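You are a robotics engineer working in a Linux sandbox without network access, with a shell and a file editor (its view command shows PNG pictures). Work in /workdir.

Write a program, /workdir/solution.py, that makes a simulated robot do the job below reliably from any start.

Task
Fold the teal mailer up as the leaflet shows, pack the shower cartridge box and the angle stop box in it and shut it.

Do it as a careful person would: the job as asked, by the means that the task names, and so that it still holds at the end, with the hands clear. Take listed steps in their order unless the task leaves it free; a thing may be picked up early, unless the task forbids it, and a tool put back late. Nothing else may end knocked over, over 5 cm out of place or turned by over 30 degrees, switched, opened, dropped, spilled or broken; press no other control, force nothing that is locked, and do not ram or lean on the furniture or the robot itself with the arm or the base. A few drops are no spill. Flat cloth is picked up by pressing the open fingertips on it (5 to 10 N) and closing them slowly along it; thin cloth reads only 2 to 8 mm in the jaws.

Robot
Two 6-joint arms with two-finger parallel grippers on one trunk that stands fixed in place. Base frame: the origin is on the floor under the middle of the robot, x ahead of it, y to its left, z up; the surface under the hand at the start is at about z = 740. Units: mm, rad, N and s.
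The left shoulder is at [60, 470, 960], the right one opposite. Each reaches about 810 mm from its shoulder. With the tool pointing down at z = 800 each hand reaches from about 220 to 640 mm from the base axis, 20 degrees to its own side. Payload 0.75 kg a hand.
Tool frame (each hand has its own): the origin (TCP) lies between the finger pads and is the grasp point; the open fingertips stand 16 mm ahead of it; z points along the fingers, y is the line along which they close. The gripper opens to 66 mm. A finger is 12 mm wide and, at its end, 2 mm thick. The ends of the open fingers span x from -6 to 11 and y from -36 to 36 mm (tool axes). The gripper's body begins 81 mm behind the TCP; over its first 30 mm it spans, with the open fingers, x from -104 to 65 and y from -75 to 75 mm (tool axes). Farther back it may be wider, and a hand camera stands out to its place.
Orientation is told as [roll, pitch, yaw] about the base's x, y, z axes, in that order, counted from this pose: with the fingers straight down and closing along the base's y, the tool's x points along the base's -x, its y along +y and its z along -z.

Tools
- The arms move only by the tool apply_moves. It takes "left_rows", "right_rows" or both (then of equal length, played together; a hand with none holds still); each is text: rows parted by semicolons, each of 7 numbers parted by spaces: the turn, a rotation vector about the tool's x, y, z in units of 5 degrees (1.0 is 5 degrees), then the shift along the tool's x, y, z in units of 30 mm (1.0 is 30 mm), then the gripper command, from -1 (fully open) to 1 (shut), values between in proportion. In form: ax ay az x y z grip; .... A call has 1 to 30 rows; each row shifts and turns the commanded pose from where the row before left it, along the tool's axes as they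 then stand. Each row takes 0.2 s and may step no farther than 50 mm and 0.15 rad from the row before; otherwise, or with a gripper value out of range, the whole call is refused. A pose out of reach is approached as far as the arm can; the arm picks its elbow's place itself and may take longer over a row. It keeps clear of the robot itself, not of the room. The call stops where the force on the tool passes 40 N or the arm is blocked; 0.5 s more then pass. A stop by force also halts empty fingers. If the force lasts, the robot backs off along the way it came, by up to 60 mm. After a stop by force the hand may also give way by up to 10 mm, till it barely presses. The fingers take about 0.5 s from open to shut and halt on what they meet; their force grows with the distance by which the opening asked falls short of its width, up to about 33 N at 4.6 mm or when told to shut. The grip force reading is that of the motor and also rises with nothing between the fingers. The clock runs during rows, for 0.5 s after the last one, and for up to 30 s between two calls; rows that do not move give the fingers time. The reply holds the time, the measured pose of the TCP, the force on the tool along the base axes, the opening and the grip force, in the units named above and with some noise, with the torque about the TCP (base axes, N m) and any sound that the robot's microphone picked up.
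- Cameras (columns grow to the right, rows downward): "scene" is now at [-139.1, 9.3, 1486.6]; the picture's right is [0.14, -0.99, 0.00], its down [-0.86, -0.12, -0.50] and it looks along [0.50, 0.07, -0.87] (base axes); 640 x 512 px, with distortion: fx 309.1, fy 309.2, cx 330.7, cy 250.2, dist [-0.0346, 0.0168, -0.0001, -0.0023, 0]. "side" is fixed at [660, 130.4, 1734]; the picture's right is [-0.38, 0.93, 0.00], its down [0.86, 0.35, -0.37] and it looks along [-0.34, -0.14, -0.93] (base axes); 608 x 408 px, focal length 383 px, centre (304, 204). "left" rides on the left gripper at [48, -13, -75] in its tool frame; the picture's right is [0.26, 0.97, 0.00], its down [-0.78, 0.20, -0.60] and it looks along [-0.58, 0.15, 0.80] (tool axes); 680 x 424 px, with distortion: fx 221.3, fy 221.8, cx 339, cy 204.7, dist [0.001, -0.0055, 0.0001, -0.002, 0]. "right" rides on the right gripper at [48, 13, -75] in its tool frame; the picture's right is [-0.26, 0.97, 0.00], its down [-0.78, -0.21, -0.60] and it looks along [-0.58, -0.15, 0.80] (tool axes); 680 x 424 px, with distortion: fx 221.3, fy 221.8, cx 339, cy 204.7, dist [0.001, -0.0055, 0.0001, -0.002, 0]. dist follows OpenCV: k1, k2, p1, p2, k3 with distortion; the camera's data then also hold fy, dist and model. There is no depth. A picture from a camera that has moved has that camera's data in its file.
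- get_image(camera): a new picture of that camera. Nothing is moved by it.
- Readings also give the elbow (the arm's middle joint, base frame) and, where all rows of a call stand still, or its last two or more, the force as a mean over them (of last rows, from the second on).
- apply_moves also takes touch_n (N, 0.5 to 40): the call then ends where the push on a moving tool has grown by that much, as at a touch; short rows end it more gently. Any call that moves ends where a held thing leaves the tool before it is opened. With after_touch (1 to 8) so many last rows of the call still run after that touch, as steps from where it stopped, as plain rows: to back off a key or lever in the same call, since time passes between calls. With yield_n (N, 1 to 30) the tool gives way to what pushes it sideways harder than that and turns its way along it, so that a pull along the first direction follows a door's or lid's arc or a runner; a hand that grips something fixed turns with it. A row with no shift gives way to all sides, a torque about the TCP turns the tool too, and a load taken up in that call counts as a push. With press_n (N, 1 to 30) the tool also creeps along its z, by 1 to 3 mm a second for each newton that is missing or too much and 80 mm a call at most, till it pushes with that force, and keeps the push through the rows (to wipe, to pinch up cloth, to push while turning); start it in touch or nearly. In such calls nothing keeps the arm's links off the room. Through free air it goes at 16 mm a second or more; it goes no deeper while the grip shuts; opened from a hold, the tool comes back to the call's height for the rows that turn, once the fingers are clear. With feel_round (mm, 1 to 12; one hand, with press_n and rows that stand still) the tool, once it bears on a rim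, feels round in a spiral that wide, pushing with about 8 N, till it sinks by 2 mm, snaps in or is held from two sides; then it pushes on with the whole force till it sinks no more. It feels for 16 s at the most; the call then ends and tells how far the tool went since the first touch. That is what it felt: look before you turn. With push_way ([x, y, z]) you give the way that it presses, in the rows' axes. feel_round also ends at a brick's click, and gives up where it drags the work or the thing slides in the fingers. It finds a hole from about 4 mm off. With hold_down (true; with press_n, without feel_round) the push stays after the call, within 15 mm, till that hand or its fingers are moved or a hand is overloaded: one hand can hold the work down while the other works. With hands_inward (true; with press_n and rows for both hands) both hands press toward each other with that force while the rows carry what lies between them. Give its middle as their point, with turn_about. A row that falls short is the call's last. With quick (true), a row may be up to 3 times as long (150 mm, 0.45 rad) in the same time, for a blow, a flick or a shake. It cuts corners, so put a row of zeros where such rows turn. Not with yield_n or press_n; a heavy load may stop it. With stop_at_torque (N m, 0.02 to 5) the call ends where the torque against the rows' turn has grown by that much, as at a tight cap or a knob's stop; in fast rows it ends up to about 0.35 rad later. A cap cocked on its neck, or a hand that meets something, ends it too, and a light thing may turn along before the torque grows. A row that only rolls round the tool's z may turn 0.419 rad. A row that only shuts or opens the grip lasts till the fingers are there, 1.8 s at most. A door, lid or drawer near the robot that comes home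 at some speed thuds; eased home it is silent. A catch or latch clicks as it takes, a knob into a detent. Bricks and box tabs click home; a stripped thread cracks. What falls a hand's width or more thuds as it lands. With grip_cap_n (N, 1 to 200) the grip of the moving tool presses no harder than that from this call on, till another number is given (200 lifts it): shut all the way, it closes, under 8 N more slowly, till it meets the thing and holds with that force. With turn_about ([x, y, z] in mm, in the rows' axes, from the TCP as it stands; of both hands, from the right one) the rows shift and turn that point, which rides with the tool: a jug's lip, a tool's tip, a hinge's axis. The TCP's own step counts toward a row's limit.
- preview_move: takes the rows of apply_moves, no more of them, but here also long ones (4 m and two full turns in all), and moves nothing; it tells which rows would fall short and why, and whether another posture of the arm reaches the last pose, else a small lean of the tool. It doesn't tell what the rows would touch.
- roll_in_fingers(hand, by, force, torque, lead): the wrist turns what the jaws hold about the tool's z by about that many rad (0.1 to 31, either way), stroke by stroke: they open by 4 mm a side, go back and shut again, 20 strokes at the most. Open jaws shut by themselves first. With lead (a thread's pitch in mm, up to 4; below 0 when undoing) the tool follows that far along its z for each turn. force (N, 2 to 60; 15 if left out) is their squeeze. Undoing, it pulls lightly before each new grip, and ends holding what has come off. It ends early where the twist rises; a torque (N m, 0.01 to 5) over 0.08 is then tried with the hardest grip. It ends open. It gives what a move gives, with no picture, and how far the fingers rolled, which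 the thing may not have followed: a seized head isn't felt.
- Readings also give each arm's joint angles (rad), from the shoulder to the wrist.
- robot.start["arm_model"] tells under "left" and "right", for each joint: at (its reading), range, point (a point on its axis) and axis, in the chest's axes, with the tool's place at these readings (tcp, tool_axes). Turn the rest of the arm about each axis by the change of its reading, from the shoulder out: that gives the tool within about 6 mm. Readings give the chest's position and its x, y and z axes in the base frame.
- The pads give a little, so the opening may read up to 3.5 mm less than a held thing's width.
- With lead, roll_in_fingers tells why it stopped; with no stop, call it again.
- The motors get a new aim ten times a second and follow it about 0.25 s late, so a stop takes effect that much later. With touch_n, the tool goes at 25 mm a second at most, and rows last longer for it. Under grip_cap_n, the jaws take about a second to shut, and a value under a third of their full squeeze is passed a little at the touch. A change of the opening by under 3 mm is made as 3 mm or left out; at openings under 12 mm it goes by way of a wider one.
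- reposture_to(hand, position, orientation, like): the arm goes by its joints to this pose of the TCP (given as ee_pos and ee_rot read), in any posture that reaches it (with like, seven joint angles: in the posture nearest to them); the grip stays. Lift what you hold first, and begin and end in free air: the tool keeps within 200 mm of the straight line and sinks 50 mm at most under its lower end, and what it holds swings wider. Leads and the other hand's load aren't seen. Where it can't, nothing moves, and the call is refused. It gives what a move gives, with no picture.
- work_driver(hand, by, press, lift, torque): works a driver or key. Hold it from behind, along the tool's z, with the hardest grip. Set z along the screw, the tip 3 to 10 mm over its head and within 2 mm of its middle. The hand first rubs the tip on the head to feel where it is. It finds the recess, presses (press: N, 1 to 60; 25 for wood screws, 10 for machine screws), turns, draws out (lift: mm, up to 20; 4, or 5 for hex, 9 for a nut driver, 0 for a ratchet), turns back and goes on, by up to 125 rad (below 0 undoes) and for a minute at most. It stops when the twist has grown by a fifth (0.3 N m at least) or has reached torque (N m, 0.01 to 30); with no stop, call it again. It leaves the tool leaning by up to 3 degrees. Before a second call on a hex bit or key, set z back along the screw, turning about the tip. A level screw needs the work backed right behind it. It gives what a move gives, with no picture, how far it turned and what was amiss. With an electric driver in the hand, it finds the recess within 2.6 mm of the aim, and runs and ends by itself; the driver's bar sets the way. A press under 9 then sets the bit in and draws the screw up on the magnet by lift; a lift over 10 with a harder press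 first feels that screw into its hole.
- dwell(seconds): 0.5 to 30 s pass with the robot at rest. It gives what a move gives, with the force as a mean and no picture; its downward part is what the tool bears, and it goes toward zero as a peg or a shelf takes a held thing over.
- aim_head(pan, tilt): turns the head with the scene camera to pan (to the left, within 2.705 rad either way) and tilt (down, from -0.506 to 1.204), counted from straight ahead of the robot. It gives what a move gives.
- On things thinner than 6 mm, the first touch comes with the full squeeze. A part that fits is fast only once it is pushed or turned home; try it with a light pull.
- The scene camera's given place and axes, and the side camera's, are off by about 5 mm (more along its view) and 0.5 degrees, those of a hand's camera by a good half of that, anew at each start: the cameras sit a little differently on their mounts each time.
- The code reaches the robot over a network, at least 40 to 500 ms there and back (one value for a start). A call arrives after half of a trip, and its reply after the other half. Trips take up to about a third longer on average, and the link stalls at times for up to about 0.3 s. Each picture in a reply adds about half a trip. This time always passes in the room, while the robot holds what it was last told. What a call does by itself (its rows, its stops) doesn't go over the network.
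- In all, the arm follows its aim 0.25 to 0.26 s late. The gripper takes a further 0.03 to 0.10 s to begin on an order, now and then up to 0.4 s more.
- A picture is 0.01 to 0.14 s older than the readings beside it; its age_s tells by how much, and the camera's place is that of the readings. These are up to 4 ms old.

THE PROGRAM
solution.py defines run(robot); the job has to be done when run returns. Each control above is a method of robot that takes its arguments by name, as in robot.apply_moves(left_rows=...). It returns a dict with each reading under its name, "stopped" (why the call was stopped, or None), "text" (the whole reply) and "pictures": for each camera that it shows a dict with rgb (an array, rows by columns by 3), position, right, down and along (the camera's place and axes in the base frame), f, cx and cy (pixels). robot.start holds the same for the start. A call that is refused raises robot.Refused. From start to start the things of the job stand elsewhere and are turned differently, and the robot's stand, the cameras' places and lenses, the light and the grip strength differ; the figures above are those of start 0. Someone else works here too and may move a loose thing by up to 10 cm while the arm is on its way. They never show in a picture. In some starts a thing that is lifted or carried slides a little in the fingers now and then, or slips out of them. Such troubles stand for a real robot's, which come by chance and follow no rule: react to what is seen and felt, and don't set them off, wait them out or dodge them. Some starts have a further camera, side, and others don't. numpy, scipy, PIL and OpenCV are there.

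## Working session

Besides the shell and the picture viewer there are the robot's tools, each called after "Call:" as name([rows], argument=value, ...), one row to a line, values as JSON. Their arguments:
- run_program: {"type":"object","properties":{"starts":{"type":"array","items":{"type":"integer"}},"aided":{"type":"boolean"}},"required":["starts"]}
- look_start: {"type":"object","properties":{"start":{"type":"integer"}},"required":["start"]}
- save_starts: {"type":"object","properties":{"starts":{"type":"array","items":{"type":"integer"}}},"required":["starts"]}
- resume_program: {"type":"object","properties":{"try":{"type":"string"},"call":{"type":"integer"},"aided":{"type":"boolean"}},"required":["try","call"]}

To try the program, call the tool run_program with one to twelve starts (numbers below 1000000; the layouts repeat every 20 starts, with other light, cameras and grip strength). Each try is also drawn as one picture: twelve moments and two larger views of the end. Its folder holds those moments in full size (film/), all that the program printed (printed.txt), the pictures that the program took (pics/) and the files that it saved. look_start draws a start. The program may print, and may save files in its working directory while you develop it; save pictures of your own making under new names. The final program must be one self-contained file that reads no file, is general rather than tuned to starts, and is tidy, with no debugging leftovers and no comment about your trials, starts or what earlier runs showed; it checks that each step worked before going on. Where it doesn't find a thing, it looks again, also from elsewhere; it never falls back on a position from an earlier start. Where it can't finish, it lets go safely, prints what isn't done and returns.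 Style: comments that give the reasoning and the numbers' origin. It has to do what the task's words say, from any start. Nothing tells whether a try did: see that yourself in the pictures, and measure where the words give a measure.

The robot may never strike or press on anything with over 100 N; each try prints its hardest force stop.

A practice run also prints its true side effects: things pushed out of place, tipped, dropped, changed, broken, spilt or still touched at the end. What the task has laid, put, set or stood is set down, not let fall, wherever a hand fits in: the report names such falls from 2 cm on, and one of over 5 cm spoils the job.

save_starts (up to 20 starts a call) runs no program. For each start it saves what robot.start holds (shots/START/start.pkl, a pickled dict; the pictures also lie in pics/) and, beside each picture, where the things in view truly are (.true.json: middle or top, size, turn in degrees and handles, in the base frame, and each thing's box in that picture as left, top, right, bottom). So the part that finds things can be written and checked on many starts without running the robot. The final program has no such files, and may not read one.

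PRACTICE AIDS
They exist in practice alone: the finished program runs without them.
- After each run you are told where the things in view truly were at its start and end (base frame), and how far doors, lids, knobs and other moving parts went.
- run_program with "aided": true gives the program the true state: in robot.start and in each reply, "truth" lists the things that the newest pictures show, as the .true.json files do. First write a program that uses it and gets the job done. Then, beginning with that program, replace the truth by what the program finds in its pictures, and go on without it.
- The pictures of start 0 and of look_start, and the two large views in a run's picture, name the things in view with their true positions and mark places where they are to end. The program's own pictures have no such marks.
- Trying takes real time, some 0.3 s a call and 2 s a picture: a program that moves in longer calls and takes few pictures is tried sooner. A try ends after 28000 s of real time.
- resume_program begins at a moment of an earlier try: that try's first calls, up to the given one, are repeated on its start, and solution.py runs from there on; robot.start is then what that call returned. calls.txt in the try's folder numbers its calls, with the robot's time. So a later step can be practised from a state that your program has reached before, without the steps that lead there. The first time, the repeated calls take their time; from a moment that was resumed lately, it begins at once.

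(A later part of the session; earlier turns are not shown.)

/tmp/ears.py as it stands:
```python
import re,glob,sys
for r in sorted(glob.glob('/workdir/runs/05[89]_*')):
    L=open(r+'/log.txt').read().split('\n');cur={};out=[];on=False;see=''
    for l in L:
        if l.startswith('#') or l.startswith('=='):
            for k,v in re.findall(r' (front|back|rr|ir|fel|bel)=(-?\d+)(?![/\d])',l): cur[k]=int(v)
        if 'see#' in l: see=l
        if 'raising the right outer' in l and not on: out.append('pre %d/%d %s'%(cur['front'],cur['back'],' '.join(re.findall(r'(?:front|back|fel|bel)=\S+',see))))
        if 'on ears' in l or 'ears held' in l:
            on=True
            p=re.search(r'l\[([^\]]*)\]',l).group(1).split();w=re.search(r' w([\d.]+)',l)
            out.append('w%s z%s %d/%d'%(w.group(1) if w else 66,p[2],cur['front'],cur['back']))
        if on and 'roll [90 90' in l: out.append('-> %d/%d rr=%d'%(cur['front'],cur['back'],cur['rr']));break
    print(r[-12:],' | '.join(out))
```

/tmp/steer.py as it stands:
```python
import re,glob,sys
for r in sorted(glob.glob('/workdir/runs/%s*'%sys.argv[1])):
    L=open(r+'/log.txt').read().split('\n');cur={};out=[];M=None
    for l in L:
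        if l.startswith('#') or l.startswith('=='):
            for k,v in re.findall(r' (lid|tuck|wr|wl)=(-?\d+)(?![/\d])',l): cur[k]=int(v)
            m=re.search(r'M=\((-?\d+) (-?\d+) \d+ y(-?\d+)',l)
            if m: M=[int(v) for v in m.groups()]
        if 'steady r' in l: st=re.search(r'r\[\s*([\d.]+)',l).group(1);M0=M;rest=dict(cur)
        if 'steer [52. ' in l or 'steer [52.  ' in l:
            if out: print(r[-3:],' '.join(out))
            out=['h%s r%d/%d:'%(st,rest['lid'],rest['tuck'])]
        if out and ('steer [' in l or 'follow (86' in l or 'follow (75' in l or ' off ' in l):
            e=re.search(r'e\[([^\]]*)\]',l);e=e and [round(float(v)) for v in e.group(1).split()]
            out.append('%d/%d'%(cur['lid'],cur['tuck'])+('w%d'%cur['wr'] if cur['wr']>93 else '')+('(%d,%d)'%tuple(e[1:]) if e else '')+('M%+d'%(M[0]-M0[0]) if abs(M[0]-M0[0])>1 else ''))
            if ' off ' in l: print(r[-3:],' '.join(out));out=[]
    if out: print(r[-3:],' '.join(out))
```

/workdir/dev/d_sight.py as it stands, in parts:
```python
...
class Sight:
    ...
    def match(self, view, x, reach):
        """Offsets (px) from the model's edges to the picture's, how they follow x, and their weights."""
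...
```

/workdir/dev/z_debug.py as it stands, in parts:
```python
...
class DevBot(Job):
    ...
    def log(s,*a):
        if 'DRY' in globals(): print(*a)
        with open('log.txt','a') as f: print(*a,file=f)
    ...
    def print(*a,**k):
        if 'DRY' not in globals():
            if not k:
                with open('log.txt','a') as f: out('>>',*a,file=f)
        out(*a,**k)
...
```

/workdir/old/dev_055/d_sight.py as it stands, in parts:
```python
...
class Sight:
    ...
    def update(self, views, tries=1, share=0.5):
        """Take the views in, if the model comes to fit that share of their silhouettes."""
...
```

```bash
cd /workdir && grep '^==' runs/059_start316/log.txt | cut -c1-220; grep -n 'pinch' runs/059_start*/log.txt | cut -c1-260 | head -70
```

```text
== #58 putting the shower cartridge box aside: M=(424 -81 741 y118 t0) M=(424 -81 741 y118 t0)
== #77 putting the angle stop box aside:  M=(424 -81 741 y118 t0)
== #90 placing the blank: M=(421 -22 M=(421 -22 741 y118 t0)
== #101 placing the blank: M=(397 6 742 y167 M=(397 6 742 y167 t0)
== #112 placing the blank: M=(376 7 y-150 M=(376 7 742 y-150 t0)
== #123 placing the blank: M=(339 -34 y-105 M=(339 -34 742 y-105 t0)
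== #133 placing the blank: M=(359 -4 y-90 M=(359 -4 742 y-90 t0)
== #153 lifting the front wall: M=(357 741 M=(357 -4 741 y-90 t0)
== #174 lifting the front wall: M=(355 M=(355 -4 741 y-90 t0)
== #197 lifting the front wall: M=(353 -3 742 M=(353 -3 742 y-90 t0)
== #219 lifting the front wall: M=(350 -4 741 M=(350 -4 741 y-90 t0)
== #228 putting the mailer back: M=(359 -5 742 M=(359 -5 742 y-90 t0)
== #248 lifting the front wall: M=(358 741 M=(358 -5 741 y-90 t0)
== #269 lifting the front wall: M=(357 M=(357 -5 741 y-90 t0)
== #291 lifting the front wall: M=(355 -4 M=(355 -4 741 y-90 t0)
== #313 lifting the front wall: M=(354 M=(354 -4 741 y-90 t0)
== #334 lifting the front wall: M=(352 M=(352 -4 741 y-90 t0)
== #343 putting the mailer back: M=(363 -8 742 y-89 M=(363 -8 742 y-89 t0)
== #366 lifting the front wall: front=2 (361 -9 741 y-89 t0)
runs/059_start200/log.txt:47:#121 pinch w56.3/56.6 F16 | 10:front=10 M=(357 4 741 y-91 t0) w-0 20:front=20 w-1 30:front=30 w-1 40:front=13 M=(358 4 742 y-91 t0) w-13 
runs/059_start200/log.txt:50:#143 pinch w54.4/54.1 F16 | 23:front=23 M=(358 4 741 y-91 t0) w0 32:front=33 w0 42:front=42 M=(359 4 742 y-91 t0) w-4 52:front=49 M=(359 4 741 y-92 t0) w-5 front=26 M=(360 5 741 y-92 t0)
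runs/059_start200/log.txt:97:#254 pinch w57.8/57.9 F18 | 9:ir=5 rr=5 M=(355 2 742 y-95 t0) w-0 18:ir=10 rr=9 w-0 27:ir=15 rr=14 w-1 36:ir=28 rr=8 fer=104 M=(355 3 742 y-95 t0) w-5 front=75 ir=9 rr=0 fer=88 M=(357 11 741 y-96 t0)
runs/059_start200/log.txt:129:#322 pinch w56.2/57.9 F16 | 9:ol=0 rl=5 il=4 M=(357 15 742 y-96 t0) w-2 18:rl=9 il=9 w-2 27:rl=10 il=17 w-5 36:fel=87 rl=2 il=32 w-9 rl=0 il=10 M=(358 9 741 y-96 t0)
runs/059_start201/log.txt:52:#139 pinch w57.0/56.6 F19 | 10:front=10 M=(355 -5 741 y-89 t0) w0 20:front=20 w0 30:front=29 w-5 40:front=9 M=(356 -5 742 y-89 t0) w-11 M=(357 -4 742 y-89 t0)
runs/059_start201/log.txt:55:#161 pinch w58.2/55.2 F17 | 19:front=20 M=(356 -4 741 y-89 t0) w3 30:front=32 w2 41:front=41 M=(357 -4 741 y-89 t0) w-4 52:front=49 w-5 front=26 M=(358 -4 741 y-89 t0)
runs/059_start201/log.txt:107:#278 pinch w56.3/57.9 F20 | 9:rr=5 ir=5 w-2 18:rr=9 ir=10 w-2 27:rr=12 ir=14 w-4 36:fer=102 rr=8 ir=28 w-5 fer=87 rr=0 ir=8 M=(357 5 741 y-90 t0)
runs/059_start201/log.txt:138:#346 pinch w56.3/57.9 F18 | 9:rl=5 ol=0 il=4 M=(357 8 742 y-90 t0) w-2 18:rl=9 il=10 w-2 27:rl=10 il=16 M=(357 6 742 y-91 t0) w-5 36:rl=2 il=31 M=(357 5 742 y-91 t0) w-10 rl=0 il=10 M=(358 -2 742 y-91 t0)
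runs/059_start206/log.txt:53:#143 pinch w55.6/56.6 F21 | 10:front=10 M=(363 -1 741 y-90 t0) w-1 20:front=20 w-1 30:front=30 w-1 40:front=36 M=(365 -1 741 y-91 t0) w-6 front=13
runs/059_start206/log.txt:56:#166 pinch w54.0/54.2 F18 | 22:front=24 M=(364 0 741 y-90 t0) w-0 32:front=34 w-1 42:front=44 w-3 52:front=51 M=(365 0 741 y-90 t0) w-5 front=27
runs/059_start206/log.txt:118:#303 pinch w55.6/57.9 F17 | 9:rr=5 ir=4 M=(360 0 742 y-90 t0) w-2 18:rr=9 ir=9 w-2 27:rr=13 ir=14 w-2 36:front=76 fer=100 rr=7 ir=28 M=(360 1 742 y-90 t0) w-5 front=77 fer=90 rr=0 ir=9 M=(361 7 742 y-92 t0)
runs/059_start206/log.txt:150:#371 pinch w54.6/57.9 F15 | 9:ol=0 rl=5 il=5 M=(360 12 742 y-91 t0) w-3 18:rl=9 il=9 w-3 27:rl=12 il=15 w-5 36:rl=5 il=30 fel=89 M=(360 11 742 y-92 t0) w-9 ol=1 rl=0 il=11 M=(361 7 741 y-92 t0)
runs/059_start218/log.txt:59:#164 pinch w56.6/56.6 F17 | 10:front=10 M=(354 -1 741 y-92 t0) w-0 20:front=20 w-0 30:front=30 w-3 40:front=10 M=(356 -1 742 y-93 t0) w-10 M=(355 -1 741 y-93 t0)
runs/059_start218/log.txt:62:#188 pinch w55.5/55.0 F19 | 20:front=21 M=(354 0 741 y-93 t0) w0 31:front=32 w0 41:front=41 w-3 52:front=49 M=(355 0 741 y-93 t0) w-4 front=26 M=(356 0 741 y-93 t0)
runs/059_start218/log.txt:109:#308 pinch w57.4/57.9 F21 | 9:rr=5 ir=5 M=(353 -3 742 y-95 t0) w-0 18:rr=9 ir=10 w-1 27:rr=14 ir=15 M=(353 -2 742 y-95 t0) w-1 36:fer=99 rr=0 ir=4 w-12 fer=88 M=(355 3 741 y-96 t0)
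runs/059_start218/log.txt:140:#378 pinch w55.5/57.9 F18 | 9:ol=0 rl=5 il=5 M=(356 6 742 y-96 t0) w-3 18:rl=9 il=10 w-3 27:rl=13 il=14 w-3 36:rl=3 il=32 M=(356 5 742 y-96 t0) w-8 rl=0 il=12 M=(357 -4 742 y-96 t0)
runs/059_start302/log.txt:48:#124 pinch w55.7/56.5 F16 | 10:front=9 M=(354 -2 741 y-89 t0) w-1 20:front=0 M=(353 -2 742 y-89 t0) w-12 M=(353 -2 741 y-89 t0)
runs/059_start302/log.txt:51:#145 pinch w54.8/56.5 F17 | 11:front=10 M=(353 -1 741 y-89 t0) w-2 20:front=0 M=(352 -1 742 y-89 t0) w-12 
runs/059_start302/log.txt:54:#171 pinch w55.7/56.5 F17 | 11:front=10 M=(352 -1 741 y-89 t0) w-1 21:front=0 M=(351 -1 742 y-89 t0) w-10 M=(350 -1 741 y-89 t0)
runs/059_start302/log.txt:57:#194 pinch w54.5/56.5 F17 | 11:front=9 w-2 21:front=0 M=(349 -1 742 y-89 t0) w-11 M=(349 -1 741 y-89 t0)
runs/059_start302/log.txt:60:#217 pinch w56.8/56.4 F16 | 11:front=10 M=(348 -1 741 y-89 t0) w0 21:front=1 M=(348 -1 742 y-90 t0) w-10 M=(347 -1 741 y-90 t0)
runs/059_start302/log.txt:63:#239 pinch w56.5/56.4 F19 | 11:front=10 w0 21:front=20 w-0 30:front=6 M=(346 -1 742 y-90 t0) w-11 M=(346 -1 741 y-90 t0)
runs/059_start302/log.txt:66:#264 pinch w56.5/55.5 F18 | 16:front=16 M=(346 0 741 y-90 t0) w1 25:front=24 w1 34:front=34 w1 43:front=40 w-5 52:front=47 w-5 front=24 M=(347 0 742 y-90 t0)
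runs/059_start302/log.txt:116:#383 pinch w58.6/57.9 F20 | 9:rr=5 ir=5 M=(353 -4 742 y-90 t0) w1 18:rr=9 ir=10 w0 27:rr=14 ir=15 w0 36:fer=106 rr=8 ir=29 M=(353 -3 742 y-90 t0) w-5 fer=88 front=76 rr=0 ir=9 M=(355 6 741 y-91 t0)
runs/059_start302/log.txt:147:#450 pinch w57.1/57.9 F19 | 9:ol=0 rl=5 il=5 M=(356 8 742 y-92 t0) w-1 18:rl=9 il=9 w-1 27:rl=10 il=16 w-5 36:rl=1 il=33 M=(355 7 742 y-92 t0) w-10 rl=0 il=12 M=(357 3 741 y-91 t0)
runs/059_start303/log.txt:55:#153 pinch w57.8/56.6 F15 | 10:front=10 M=(360 -2 741 y-90 t0) w1 20:front=20 w1 30:front=31 w0 40:front=40 w-2 front=16 M=(361 -2 742 y-90 t0)
runs/059_start303/log.txt:58:#176 pinch w54.6/53.4 F14 | 24:front=25 M=(361 -2 741 y-90 t0) w1 34:front=36 w1 43:front=45 w0 52:front=53 w-2 front=26 or=1 M=(362 -1 742 y-90 t0)
runs/059_start303/log.txt:113:#313 pinch w57.5/57.9 F20 | 9:rr=5 ir=5 M=(357 -4 742 y-90 t0) w-1 18:rr=9 ir=10 w-1 27:rr=13 ir=15 w-1 36:fer=111 rr=14 ir=23 M=(356 -4 742 y-90 t0) w-2 fer=88 rr=0 ir=5 M=(358 8 741 y-92 t0)
runs/059_start303/log.txt:146:#381 pinch w55.8/57.9 F23 | 9:ol=0 rl=6 il=6 M=(358 8 742 y-93 t0) w-2 18:rl=10 il=10 w-2 27:rl=14 il=15 w-2 36:fel=90 rl=10 il=26 M=(359 6 742 y-93 t0) w-6 fel=89 rl=0 il=10 M=(362 -7 742 y-91 t0)
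runs/059_start307/log.txt:61:#167 pinch w57.9/56.6 F18 | 10:front=10 M=(352 -5 741 y-89 t0) w1 20:front=21 w1 30:front=31 w-1 40:front=15 M=(353 -5 742 y-89 t0) w-11 
runs/059_start307/log.txt:64:#190 pinch w54.3/53.8 F16 | 23:front=25 M=(353 -5 741 y-89 t0) w0 33:front=35 w0 42:front=44 w-2 52:front=51 w-5 front=27 M=(354 -4 742 y-89 t0)
runs/059_start307/log.txt:111:#297 pinch w56.1/57.9 F19 | 9:rr=5 ir=4 w-2 18:rr=9 ir=9 w-2 27:rr=13 ir=14 w-3 36:rr=6 ir=30 fer=101 w-5 rr=0 ir=9 fer=89 M=(352 1 742 y-92 t0)
runs/059_start307/log.txt:143:#363 pinch w56.7/57.9 F19 | 9:il=4 rl=5 ol=0 M=(353 4 742 y-92 t0) w-1 18:il=9 rl=9 w-1 27:il=14 rl=13 w-1 36:il=3 rl=0 fel=98 M=(353 3 742 y-92 t0) w-13 fel=87 M=(354 -3 741 y-91 t0)
runs/059_start307/log.txt:150:#395 pinch w56.4/57.9 F16 | 9:il=12 rl=4 M=(354 -6 742 y-91 t0) w-2 18:il=18 rl=7 w-2 27:il=26 rl=8 M=(354 -7 742 y-91 t0) w-6 36:il=39 rl=2 w-10 il=15 rl=0 M=(355 -13 742 y-90 t0)
runs/059_start308/log.txt:33:#92 pinch w54.6/56.6 F21 | 10:front=10 M=(366 -2 741 y-90 t0) w-2 20:front=20 w-2 30:front=30 M=(366 -1 741 y-90 t0) w-2 40:front=37 M=(367 -1 741 y-91 t0) w-6 front=14 M=(369 -1 741 y-91 t0)
runs/059_start308/log.txt:36:#114 pinch w54.2/54.1 F18 | 23:front=24 M=(368 0 741 y-90 t0) w-0 32:front=34 w-0 42:front=44 M=(369 0 741 y-90 t0) w-1 52:front=52 M=(369 0 741 y-91 t0) w-4 front=26 M=(371 0 742 y-90 t0)
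runs/059_start308/log.txt:83:#222 pinch w56.4/57.9 F17 | 9:rr=5 ir=5 M=(365 -2 742 y-94 t0) w-2 18:rr=9 ir=10 w-2 27:rr=13 ir=14 w-2 36:rr=9 ir=27 fer=104 front=76 w-5 rr=0 ir=8 fer=87 M=(369 8 741 y-95 t0)
runs/059_start308/log.txt:116:#287 pinch w53.9/57.9 F17 | 9:il=6 rl=3 ol=0 M=(370 11 742 y-95 t0) w-4 18:il=10 rl=7 w-4 27:il=14 rl=12 w-4 36:il=29 rl=6 w-8 il=9 rl=0 M=(371 4 741 y-95 t0)
runs/059_start310/log.txt:53:#142 pinch w57.6/56.5 F17 | 11:front=10 M=(358 7 741 y-89 t0) w1 20:front=20 w1 30:front=30 w0 40:front=36 M=(360 7 741 y-90 t0) w-6 front=14 M=(361 8 741 y-90 t0)
runs/059_start310/log.txt:56:#165 pinch w53.5/53.7 F16 | 24:front=24 M=(361 8 742 y-90 t0) w-0 33:front=33 M=(361 8 741 y-90 t0) w-0 43:front=43 w-1 52:front=48 M=(362 8 741 y-90 t0) w-5 front=24 M=(363 8 741 y-90 t0)
runs/059_start310/log.txt:103:#273 pinch w56.4/57.9 F18 | 9:rr=5 ir=5 M=(363 5 742 y-92 t0) w-2 18:rr=9 ir=9 w-2 27:rr=13 ir=15 w-2 36:rr=5 ir=31 fer=103 fel=86 M=(363 6 742 y-92 t0) w-5 rr=0 ir=9 fer=86 M=(365 13 741 y-93 t0)
runs/059_start311/log.txt:48:#129 pinch w57.6/56.6 F16 | 10:front=10 M=(357 -3 741 y-89 t0) w1 20:front=2 M=(357 -3 742 y-89 t0) w-3 30: w-10 M=(356 -3 741 y-89 t0)
runs/059_start311/log.txt:51:#152 pinch w56.5/56.2 F16 | 12:front=12 M=(355 -2 741 y-89 t0) w0 22:front=21 w-0 31:front=31 w-0 40:M=(357 -2 741 y-89 t0) w-6 front=13 M=(357 -2 742 y-89 t0)
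runs/059_start311/log.txt:54:#174 pinch w54.4/54.2 F15 | 22:front=24 M=(356 -2 741 y-89 t0) w-0 32:front=34 w-1 42:front=42 w-4 52:front=50 M=(358 -1 741 y-89 t0) w-5 front=26 M=(359 0 742 y-89 t0)
runs/059_start311/log.txt:101:#283 pinch w56.9/57.9 F16 | 9:ir=5 rr=5 w-1 18:ir=10 rr=9 w-1 27:ir=14 rr=13 M=(353 -5 742 y-92 t0) w-4 36:ir=25 rr=9 or=1 fer=88 front=79 M=(351 -2 743 y-91 t1) w-10 ir=10 rr=0 or=0 fer=89 front=80 M=(354 4 741 y-92 t0)
runs/059_start311/log.txt:133:#351 pinch w57.2/57.9 F16 | 9:rl=5 il=4 ol=0 M=(355 7 742 y-93 t0) w-1 18:rl=9 il=9 w-1 27:rl=10 il=16 M=(355 6 742 y-93 t0) w-5 36:rl=2 il=32 fel=88 w-10 rl=0 il=11 M=(356 -1 742 y-93 t0)
runs/059_start314/log.txt:57:#150 pinch w55.8/56.6 F17 | 10:front=10 M=(355 -2 741 y-89 t0) w-1 20:front=20 w-1 30:front=29 w-1 40:front=9 M=(355 -2 742 y-89 t0) w-13 M=(355 -2 741 y-89 t0)
runs/059_start314/log.txt:60:#173 pinch w55.4/55.1 F14 | 20:front=20 M=(354 -2 741 y-89 t0) w0 30:front=31 w-0 41:front=39 M=(355 -2 741 y-90 t0) w-6 52:front=48 w-5 front=25 M=(356 -2 741 y-89 t0)
runs/059_start314/log.txt:107:#282 pinch w57.3/57.9 F18 | 9:rr=5 ir=5 M=(352 -6 742 y-92 t0) w-1 18:rr=9 ir=9 w-1 27:rr=13 ir=14 w-4 36:fer=105 rr=8 ir=28 w-5 fer=87 ber=88 rr=0 ir=9 M=(353 2 741 y-92 t0)
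runs/059_start314/log.txt:140:#347 pinch w57.1/57.9 F19 | 9:ol=0 rl=5 il=5 M=(353 3 742 y-93 t0) w-1 18:rl=9 il=10 w-1 27:rl=12 il=15 w-5 36:rl=1 fel=88 il=33 w-10 rl=0 il=12 M=(355 -2 742 y-93 t0)
runs/059_start316/log.txt:59:#147 pinch w55.7/56.5 F13 | 10:front=10 M=(358 -3 741 y-90 t0) w-1 20:front=0 M=(357 -4 742 y-90 t0) w-12 M=(357 -4 741 y-90 t0)
runs/059_start316/log.txt:62:#168 pinch w53.8/56.4 F14 | 11:front=9 M=(356 -3 741 y-90 t0) w-3 21:front=0 M=(355 -4 742 y-90 t0) w-12 M=(355 -4 741 y-90 t0)
runs/059_start316/log.txt:65:#191 pinch w55.1/56.5 F14 | 11:front=9 M=(354 -3 741 y-90 t0) w-2 21:front=0 M=(353 -3 742 y-90 t0) w-11 
runs/059_start316/log.txt:68:#213 pinch w57.2/56.4 F13 | 11:front=10 M=(352 -3 741 y-90 t0) w1 21:front=0 M=(350 -4 741 y-90 t0) w-11 
runs/059_start316/log.txt:74:#242 pinch w56.0/56.4 F16 | 11:front=10 M=(358 -5 741 y-90 t0) w-0 21:front=0 M=(358 -5 742 y-90 t0) w-11 M=(358 -5 741 y-90 t0)
runs/059_start316/log.txt:77:#263 pinch w54.0/56.5 F15 | 11:front=9 M=(357 -5 741 y-90 t0) w-2 21:front=0 M=(357 -5 742 y-90 t0) w-12 M=(357 -5 741 y-90 t0)
runs/059_start316/log.txt:80:#285 pinch w54.5/56.5 F16 | 11:front=10 M=(356 -4 741 y-90 t0) w-2 21:front=0 M=(355 -4 742 y-90 t0) w-11 M=(355 -4 741 y-90 t0)
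runs/059_start316/log.txt:83:#307 pinch w55.1/56.5 F15 | 11:front=10 M=(354 -4 741 y-90 t0) w-2 21:front=0 M=(354 -4 742 y-90 t0) w-12 M=(354 -4 741 y-90 t0)
runs/059_start316/log.txt:86:#328 pinch w56.0/56.4 F14 | 11:front=10 M=(353 -4 741 y-90 t0) w-0 21:front=0 M=(352 -4 742 y-90 t0) w-10 M=(352 -4 741 y-90 t0)
runs/059_start316/log.txt:92:#360 pinch w56.6/56.5 F14 | 11:front=10 M=(362 -8 741 y-89 t0) w0 21:front=14 w-0 30:front=2 M=(361 -9 742 y-89 t0) w-11 M=(361 -9 741 y-89 t0)
```

```bash
cd /workdir && for p in 200:121 201:139 206:143 218:164 302:124 303:153 307:167 308:92 310:142 311:129 314:150 316:147; do s=${p%:*}; n=${p#*:}; echo "$s: $(awk -v a=$((n-12)) -v b=$n '{k=$1+0; if(k>=a&&k<=b) printf "%s ", $2}' runs/059_start$s/calls.txt)"; done; sed -n 134,147p runs/059_start316/calls.txt | cut -c1-200
```

```text
200: 259.6 261.2 262.9 264.6 265.7 267.4 269.0 273.6 275.2 276.9 278.9 280.2 282.7 
201: 295.4 297.0 298.8 300.1 301.3 303.1 304.3 308.9 310.6 312.2 314.2 315.6 318.0 
206: 314.9 316.2 317.5 319.4 321.2 326.0 327.9 328.9 330.1 331.7 334.0 335.5 338.0 
218: 376.4 378.2 379.4 380.6 382.3 383.5 388.1 389.7 390.6 392.4 394.4 395.8 398.2 
302: 239.1 239.8 240.6 242.0 243.5 244.5 246.0 250.4 251.8 253.1 255.1 256.2 258.4 
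303: 298.2 299.6 301.2 302.2 303.1 304.1 305.2 309.6 311.1 312.4 314.8 315.9 318.1 
307: 345.6 347.0 348.6 349.6 351.1 352.6 354.2 358.6 360.0 361.4 363.2 364.4 366.6 
308: 174.1 175.5 177.1 178.0 179.5 181.3 182.9 187.3 188.6 190.0 191.8 192.9 195.3 
310: 284.7 286.1 287.8 289.0 290.0 291.5 293.2 297.7 299.1 300.7 302.5 303.7 305.9 
311: 281.9 283.0 284.5 286.3 287.5 288.8 290.0 294.6 296.2 297.8 299.8 301.2 303.7 
314: 322.7 324.2 325.9 327.1 328.3 329.9 331.5 336.1 337.6 339.1 341.1 342.4 344.7 
316: 319.9 322.5 323.3 324.7 326.3 327.2 328.7 333.2 334.6 336.0 337.8 339.0 341.3 
134 313.3 s apply_moves
135 319.9 s apply_moves
136 322.5 s apply_moves
137 323.3 s apply_moves
138 324.7 s apply_moves
139 326.3 s apply_moves
140 327.2 s apply_moves
141 328.7 s apply_moves
142 333.2 s apply_moves
143 334.6 s apply_moves
144 336.0 s apply_moves
145 337.8 s apply_moves
146 339.0 s apply_moves
147 341.3 s apply_moves
```

```bash
cd /workdir && cat > /tmp/counts.py <<'E'
import re,glob,sys,itertools
AB={'putting the shower cartridge box aside':'Ra','putting the angle stop box aside':'Ya','placing the blank':'place','lifting the front wall':'F1','raising the front wall':'F2','lifting the back wall':'B1','raising the back wall':'B2','putting the mailer back':'BACK','shutting the lid':'lid','packing the shower cartridge box':'Rp','packing the angle stop box':'Yp'}
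for e in('left','right'): AB.update({f'folding the {e} ears in':'E'+e[0],f'lifting the edge of the {e} side':'S1'+e[0],f'raising the {e} outer wall':'S2'+e[0],f'rolling the {e} inner wall in':'S3'+e[0],f'folding the {e} wing':'W'+e[0]})
for r in sorted(glob.glob('/workdir/runs/%s*'%sys.argv[1])):
    L=open(r+'/log.txt').read().split('\n')
    st=[AB.get(m.group(1),m.group(1)) for l in L for m in [re.match(r'== #\d+ ([^:]*):',l)] if m]
    o=[(k,len(list(g))) for k,g in itertools.groupby(st)]
    print(r.split('start')[1],' '.join(k+(str(n) if n>1 else '') if False else f'{k}*{n}' for k,n in o if n>1 or k=='BACK'),'| last',st[-1],'| stops',sum(l.startswith('!!') and 'force' in l for l in L),'| prints',sum(l.startswith('>>') for l in L)-2)
E
python3 /tmp/counts.py 059; python3 /tmp/steer.py 059 | cut -c1-260; python3 /tmp/ears.py | grep 059 | cut -c1-230
```

```text
200 place*2 F1*2 lid*3 | last lid | stops 0 | prints -1
201 place*3 F1*2 BACK*1 BACK*4 BACK*1 BACK*2 lid*2 BACK*1 | last lid | stops 0 | prints -1
206 place*3 F1*2 BACK*1 lid*2 BACK*1 | last lid | stops 0 | prints -1
218 place*5 F1*2 lid*3 | last lid | stops 0 | prints -1
302 place*2 F1*7 BACK*1 lid*3 BACK*2 lid*2 BACK*2 lid*3 | last lid | stops 0 | prints -1
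303 place*3 F1*2 B1*2 lid*3 BACK*2 lid*6 | last lid | stops 0 | prints -1
307 place*5 F1*2 S1l*3 BACK*1 lid*3 | last lid | stops 1 | prints 0
308 F1*2 lid*3 | last lid | stops 0 | prints -1
310 place*3 F1*2 S3r*4 | last S3r | stops 0 | prints 0
311 place*2 F1*3 BACK*1 lid*3 BACK*1 BACK*1 BACK*1 BACK*1 lid*2 BACK*1 | last lid | stops 0 | prints 0
314 place*4 F1*2 BACK*1 lid*2 BACK*4 BACK*4 BACK*4 BACK*4 BACK*4 BACK*4 BACK*4 | last lid | stops 1 | prints 47
316 place*5 F1*4 BACK*1 F1*5 BACK*1 | last F1 | stops 0 | prints 0
200 h90.7 r48/49: 59/49(-3,-5) 57/67(0,0) 58/88(1,2) 61/112(1,1) 68/114(2,1) 74/113(1,0) 78/114(2,2) 79/98(0,-5) 91/89(-1,-6) 91/88
201 h89.9 r39/52: 56/54w97(-1,-6) 53/68w97(-1,2) 55/92w97(1,1) 56/115w97(2,4) 66/116w97(1,-1) 71/117w97(1,-1) 75/118w97(2,2) 75/101w97(5,-3) 88/91w97(1,-6) 89/90w97
206 h88.6 r42/50: 57/53(-1,-6) 54/71(-2,-1) 53/96(3,3) 57/113(0,2) 64/117(2,1) 69/117(2,1) 74/116(2,2) 76/100(4,-4) 87/92(2,-4) 88/91
218 h91.1 r47/50: 54/51(-2,-4) 55/70(0,1) 56/93(2,2) 60/111(-2,0) 66/108(3,1)M+7 71/103(1,0)M+7 76/103(1,1)M+8 76/100(3,-3)M+8 88/92(0,-5)M+7 89/91M+7
302 h92.1 r48/51: 60/51(-3,-6) 58/67(-2,-2) 62/78(-1,3) 66/88w102(2,4)M+10 72/86w110(1,4)M+11 75/83w112(2,7)M+11 76/85w112(-1,6)M+11 75/56w119(16,2)M+11 77/56w128(18,14)M+11 53/56w97M+11
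302 h90.5 r38/56: 55/56(-4,1) 60/62(-4,-3) 63/73w95(-2,4) 68/85w100(-7,2)M+2 72/87w104(-4,6)M+2 76/83w110(-5,8)M+2 78/81w115(-6,11)M+3 72/56w111(13,3)M+3 75/56w123(14,13)M+3 49/56w95M+3
302 h91.3 r48/56: 59/56w95(-2,-5) 58/63w95(-2,1) 62/86w95(-1,1) 63/94w102(3,6)M+11 72/88w112(0,1)M+11 74/86w116(1,6)M+11 76/84w122(-2,6)M+12 76/57w124(18,2)M+12 77/57w129(20,14)M+12 52/56w97M+12
302 h91.3 r50/55: 61/55w94(-3,-6) 59/63w94(-2,-1) 62/85w94(0,2) 67/97w100(0,1)M+7 68/98w101(3,8)M+8 68/98w101(2,9)M+8 76/101w120(2,4)M+8 90/89(-4,-16)M+8 92/88(-3,-5)M+8 92/88M+8
303 h89.1 r47/50: 58/50(-4,-6) 56/71(-1,-2) 57/90(2,3) 61/102w98(2,3)M+8 69/102w106(3,1)M+9 71/100w110(2,3)M+10 74/102w115(3,4)M+10 75/98w120(12,2)M+9 77/98w144(13,12)M+9 76/98w129M+9
307 h92. r49/50: 62/50(-5,-6) 58/70(-2,-2) 59/88(1,2) 62/111(1,4) 70/117(2,0) 75/114(1,0) 80/114(2,1) 77/100(5,-2) 89/91(3,-4) 91/88
308 h91.2 r46/51: 57/52(-3,-6) 54/70(-2,0) 54/97(3,1) 56/116(2,2) 64/119(2,1) 69/116(1,-1) 74/117(2,1) 74/101(3,-3) 87/92(0,-4) 89/91
311 h89.8 r48/50: 60/50(-4,-6) 59/65(-3,-4) 64/73(-1,2) 68/77w99(0,2)M+12 75/82w106(2,2)M+12 77/80w108(2,6)M+12 77/81w109(-2,3)M+12 75/57w112(15,1)M+12 77/57w122(16,12)M+12 51/57w95M+12
311 h89.9 r40/57: 59/57(-5,-4) 59/64(-4,-3) 66/69(-1,3) 74/67(-8,-3)M+6 78/67w94(-3,1)M+9 82/66(-4,1)M+10 86/56(-4,3)M+10 80/56(1,-7)M+10 86/44(2,-1)M+10 79/45M+10
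311 h89.7 r42/46: 61/48(-4,-7) 60/62(0,-1) 65/69(-4,0) 69/77w100(-4,2)M+9 75/79w108(-2,1)M+9 78/79w116(-2,4)M+9 84/67(-4,1)M+10 81/57(3,-7)M+11 86/43(3,-1)M+11 81/45M+11
311 h91. r42/45: 61/47(-4,-7) 60/65(-1,-2) 66/67(-1,1) 73/68(-6,0)M+6 78/68w111(0,3)M+12 80/70w114(1,7)M+12 86/57(-2,1)M+12 82/57(2,-7)M+13 86/46(2,0)M+13 82/45M+13
311 h90.3 r42/45: 58/45(-5,-3) 60/66(-2,-3) 66/68(-1,2) 74/63(-6,0)M+4 80/62w94(-1,1)M+9 83/61(-1,3)M+9 87/44(0,4)M+11 81/50(2,-6)M+11 86/43(2,0)M+11 81/45M+11
311 h91.9 r81/45: 54/49(1,-2) 62/60(2,-1) 67/59(-1,2) 74/60(-4,3)M+3 84/57(2,-5)M+11 85/57(2,1)M+11 86/50(2,6)M+11 85/50(-1,-12)M+11 86/39(1,-1)M+11 53/46M+11
311 h89.7 r43/46: 60/47(-4,-6) 61/64(-2,-4) 67/65(-1,2)M+2 74/65(-7,0)M+5 79/65w104(-1,3)M+9 84/62(0,1)M+12 88/46(2,5)M+15 83/49(1,-8)M+15 86/42(2,0)M+15 82/45M+15
314 h90.5 r49/56: 55/56(-2,-2) 56/66(-1,1) 65/71(-2,2) 71/56(-3,7) 78/56(13,-1)M+16 78/56(-3,1)M+16 82/56(-1,3)M+16 80/56(-8,-2)M+16 86/43(-8,1)M+16 79/44M+16
059_start200 pre 73/71  | w66 z50.3 74/70 | w59.2 z49.7 78/73 | w49.1 z48.6 82/78 | w41.2 z47.4 86/83 | w32.2 z45.9 90/89 | -> 90/90 rr=92
059_start201 pre 72/68  | w66 z50.4 73/66 | w56.8 z49.8 78/70 | w47.7 z48.8 81/75 | w40.9 z48. 84/80 | w29.8 z46.1 89/88 | -> 89/88 rr=95
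059_start206 pre 77/74  | w62.6 z49.5 78/74 | w55.3 z48.7 81/78 | w49.0 z48. 83/81 | w42.7 z46.9 86/85 | w36.4 z46.2 88/88 | -> 88/89 rr=94
059_start218 pre 74/73  | w66 z49.5 75/72 | w58.9 z49. 79/76 | w52.1 z48. 82/80 | w44.1 z46.8 86/85 | w38.0 z46. 89/88 | -> 90/88 rr=98
059_start302 pre 72/70  | w66 z50.8 74/67 | w57.7 z50.2 78/71 | w48.4 z49.8 81/76 | w40.0 z48.8 83/81 | w30.7 z47.1 83/85 | -> 83/86 rr=85
059_start303 pre 75/72  | w66 z49.8 76/70 | w59.5 z49.3 78/73 | w49.8 z48.4 82/78 | w44.0 z47.5 83/82 | w35.0 z46. 87/87 | -> 88/87 rr=95
059_start307 pre 74/71  | w66 z51.2 75/70 | w59.4 z50.8 78/72 | w50.4 z49.8 81/78 | w43.8 z49.2 84/82 | w34.2 z47.5 89/88 | -> 89/89 rr=94
059_start308 pre 73/70  | w66 z50.2 74/69 | w57.4 z49.6 79/73 | w49.0 z48.5 82/78 | w40.6 z47.5 86/82 | w32.2 z46.3 90/87 | -> 90/88 rr=93
059_start310 pre 77/72  | w66 z50.4 78/72 | w59.3 z49.9 80/76 | w51.8 z48.9 82/81 | w44.9 z48. 86/86 | w35.8 z46.4 91/92 | -> 92/92 rr=17
059_start311 pre 79/69  | w66 z49.5 79/68 | w59.8 z49.2 80/71 | w50.0 z48.2 82/79 | w43.6 z47.1 85/84 | w37.1 z46.4 87/88 | -> 87/88 rr=91
059_start314 pre 75/72  | w66 z50. 76/71 | w59.5 z49.5 79/74 | w49.6 z48.4 83/81 | w43.6 z47.6 86/84 | w37.5 z46.4 90/88 | -> 90/89 rr=92
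059_start316 
```

```bash
cd /workdir && for r in runs/05[789]_*; do grep -m1 'pinch w' $r/log.txt | sed 's/M=([^)]*)//g; s/  */ /g; s/front=//g' | sed "s/^/${r:5:3} ${r: -3} /" | cut -c1-110; done
```

```text
057 200 >> #131 pinch w57.2/56.6 F19 | 10:10 w1 20:20 w0 30:7 w-7 40: w-12 
057 201 >> #130 pinch w56.1/56.6 F17 | 10:10 w-0 20:20 w-1 30:28 w-5 40:8 w-13 
057 202 >> #110 pinch w55.1/56.5 F18 | 11:10 w-1 20:0 w-12 
057 203 >> #135 pinch w56.2/56.5 F16 | 10:10 w-0 20:20 w-0 30:8 w-13 
057 204 >> #132 pinch w56.1/56.5 F19 | 11:10 w-0 20:20 w-1 30:30 w-1 40:40 w-2 15 
057 207 >> #177 pinch w55.7/56.5 F16 | 10:10 w-1 20:0 w-12 
057 208 >> #87 pinch w54.2/56.6 F17 | 10:10 w-2 20:20 w-2 30:28 w-5 40:8 w-13 
057 210 >> #134 pinch w55.5/56.5 F17 | 11:10 w-1 20:0 w-8 30: w-12 
057 211 >> #124 pinch w56.9/56.6 F15 | 10:10 w0 20:20 w-0 30:4 w-10 
057 213 >> #150 pinch w55.3/56.6 F16 | 10:10 w-1 20:0 w-12 
057 214 >> #153 pinch w56.5/56.6 F19 | 10:10 w-0 20:20 w-0 30:30 w-1 40:36 w-7 15 
057 216 >> #149 pinch w56.8/56.6 F17 | 10:10 w-0 20:20 w-0 30:7 w-13 
058 200 #125 pinch w56.3/56.5 F18 | 10:10 w-0 20:20 w-0 30:9 w-13 
058 201 #133 pinch w55.3/56.6 F17 | 10:10 w-1 20:20 w-1 30:14 w-9 40:8 w-12 
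058 204 #142 pinch w54.7/56.5 F19 | 10:9 w-2 20:19 w-2 30:29 w-2 40:38 w-3 16 
058 205 #120 pinch w55.7/56.5 F14 | 10:10 w-1 20:0 w-12 
058 206 #134 pinch w55.4/56.6 F15 | 10:10 w-1 20:20 w-1 30:30 w-3 40:36 w-7 17 
058 209 #143 pinch w56.3/56.6 F18 | 10:10 w-1 20:20 w-1 30:30 w-1 40:13 w-13 
058 212 #139 pinch w55.0/56.5 F17 | 10:10 w-2 20:0 w-10 
058 213 #177 pinch w54.0/56.6 F14 | 10:9 w-3 20:19 w-3 30:7 w-11 
058 215 #132 pinch w56.6/56.5 F16 | 11:10 w-0 20:20 w0 30:6 w-13 
058 217 #147 pinch w54.1/56.6 F16 | 10:10 w-3 20:19 w-3 30:29 w-3 40:12 w-13 
058 218 #171 pinch w55.1/56.6 F17 | 10:10 w-2 20:20 w-2 30:30 w-2 40:36 w-7 16 
058 219 #143 pinch w55.8/56.6 F14 | 10:10 w-1 20:20 w-1 30:8 w-11 
059 200 #121 pinch w56.3/56.6 F16 | 10:10 w-0 20:20 w-1 30:30 w-1 40:13 w-13 
059 201 #139 pinch w57.0/56.6 F19 | 10:10 w0 20:20 w0 30:29 w-5 40:9 w-11 
059 206 #143 pinch w55.6/56.6 F21 | 10:10 w-1 20:20 w-1 30:30 w-1 40:36 w-6 13
059 218 #164 pinch w56.6/56.6 F17 | 10:10 w-0 20:20 w-0 30:30 w-3 40:10 w-10 
059 302 #124 pinch w55.7/56.5 F16 | 10:9 w-1 20:0 w-12 
059 303 #153 pinch w57.8/56.6 F15 | 10:10 w1 20:20 w1 30:31 w0 40:40 w-2 16 
059 307 #167 pinch w57.9/56.6 F18 | 10:10 w1 20:21 w1 30:31 w-1 40:15 w-11 
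059 308 #92 pinch w54.6/56.6 F21 | 10:10 w-2 20:20 w-2 30:30 w-2 40:37 w-6 14 
059 310 #142 pinch w57.6/56.5 F17 | 11:10 w1 20:20 w1 30:30 w0 40:36 w-6 14 
059 311 #129 pinch w57.6/56.6 F16 | 10:10 w1 20:2 w-3 30: w-10 
059 314 #150 pinch w55.8/56.6 F17 | 10:10 w-1 20:20 w-1 30:29 w-1 40:9 w-13 
059 316 #147 pinch w55.7/56.5 F13 | 10:10 w-1 20:0 w-12 
```

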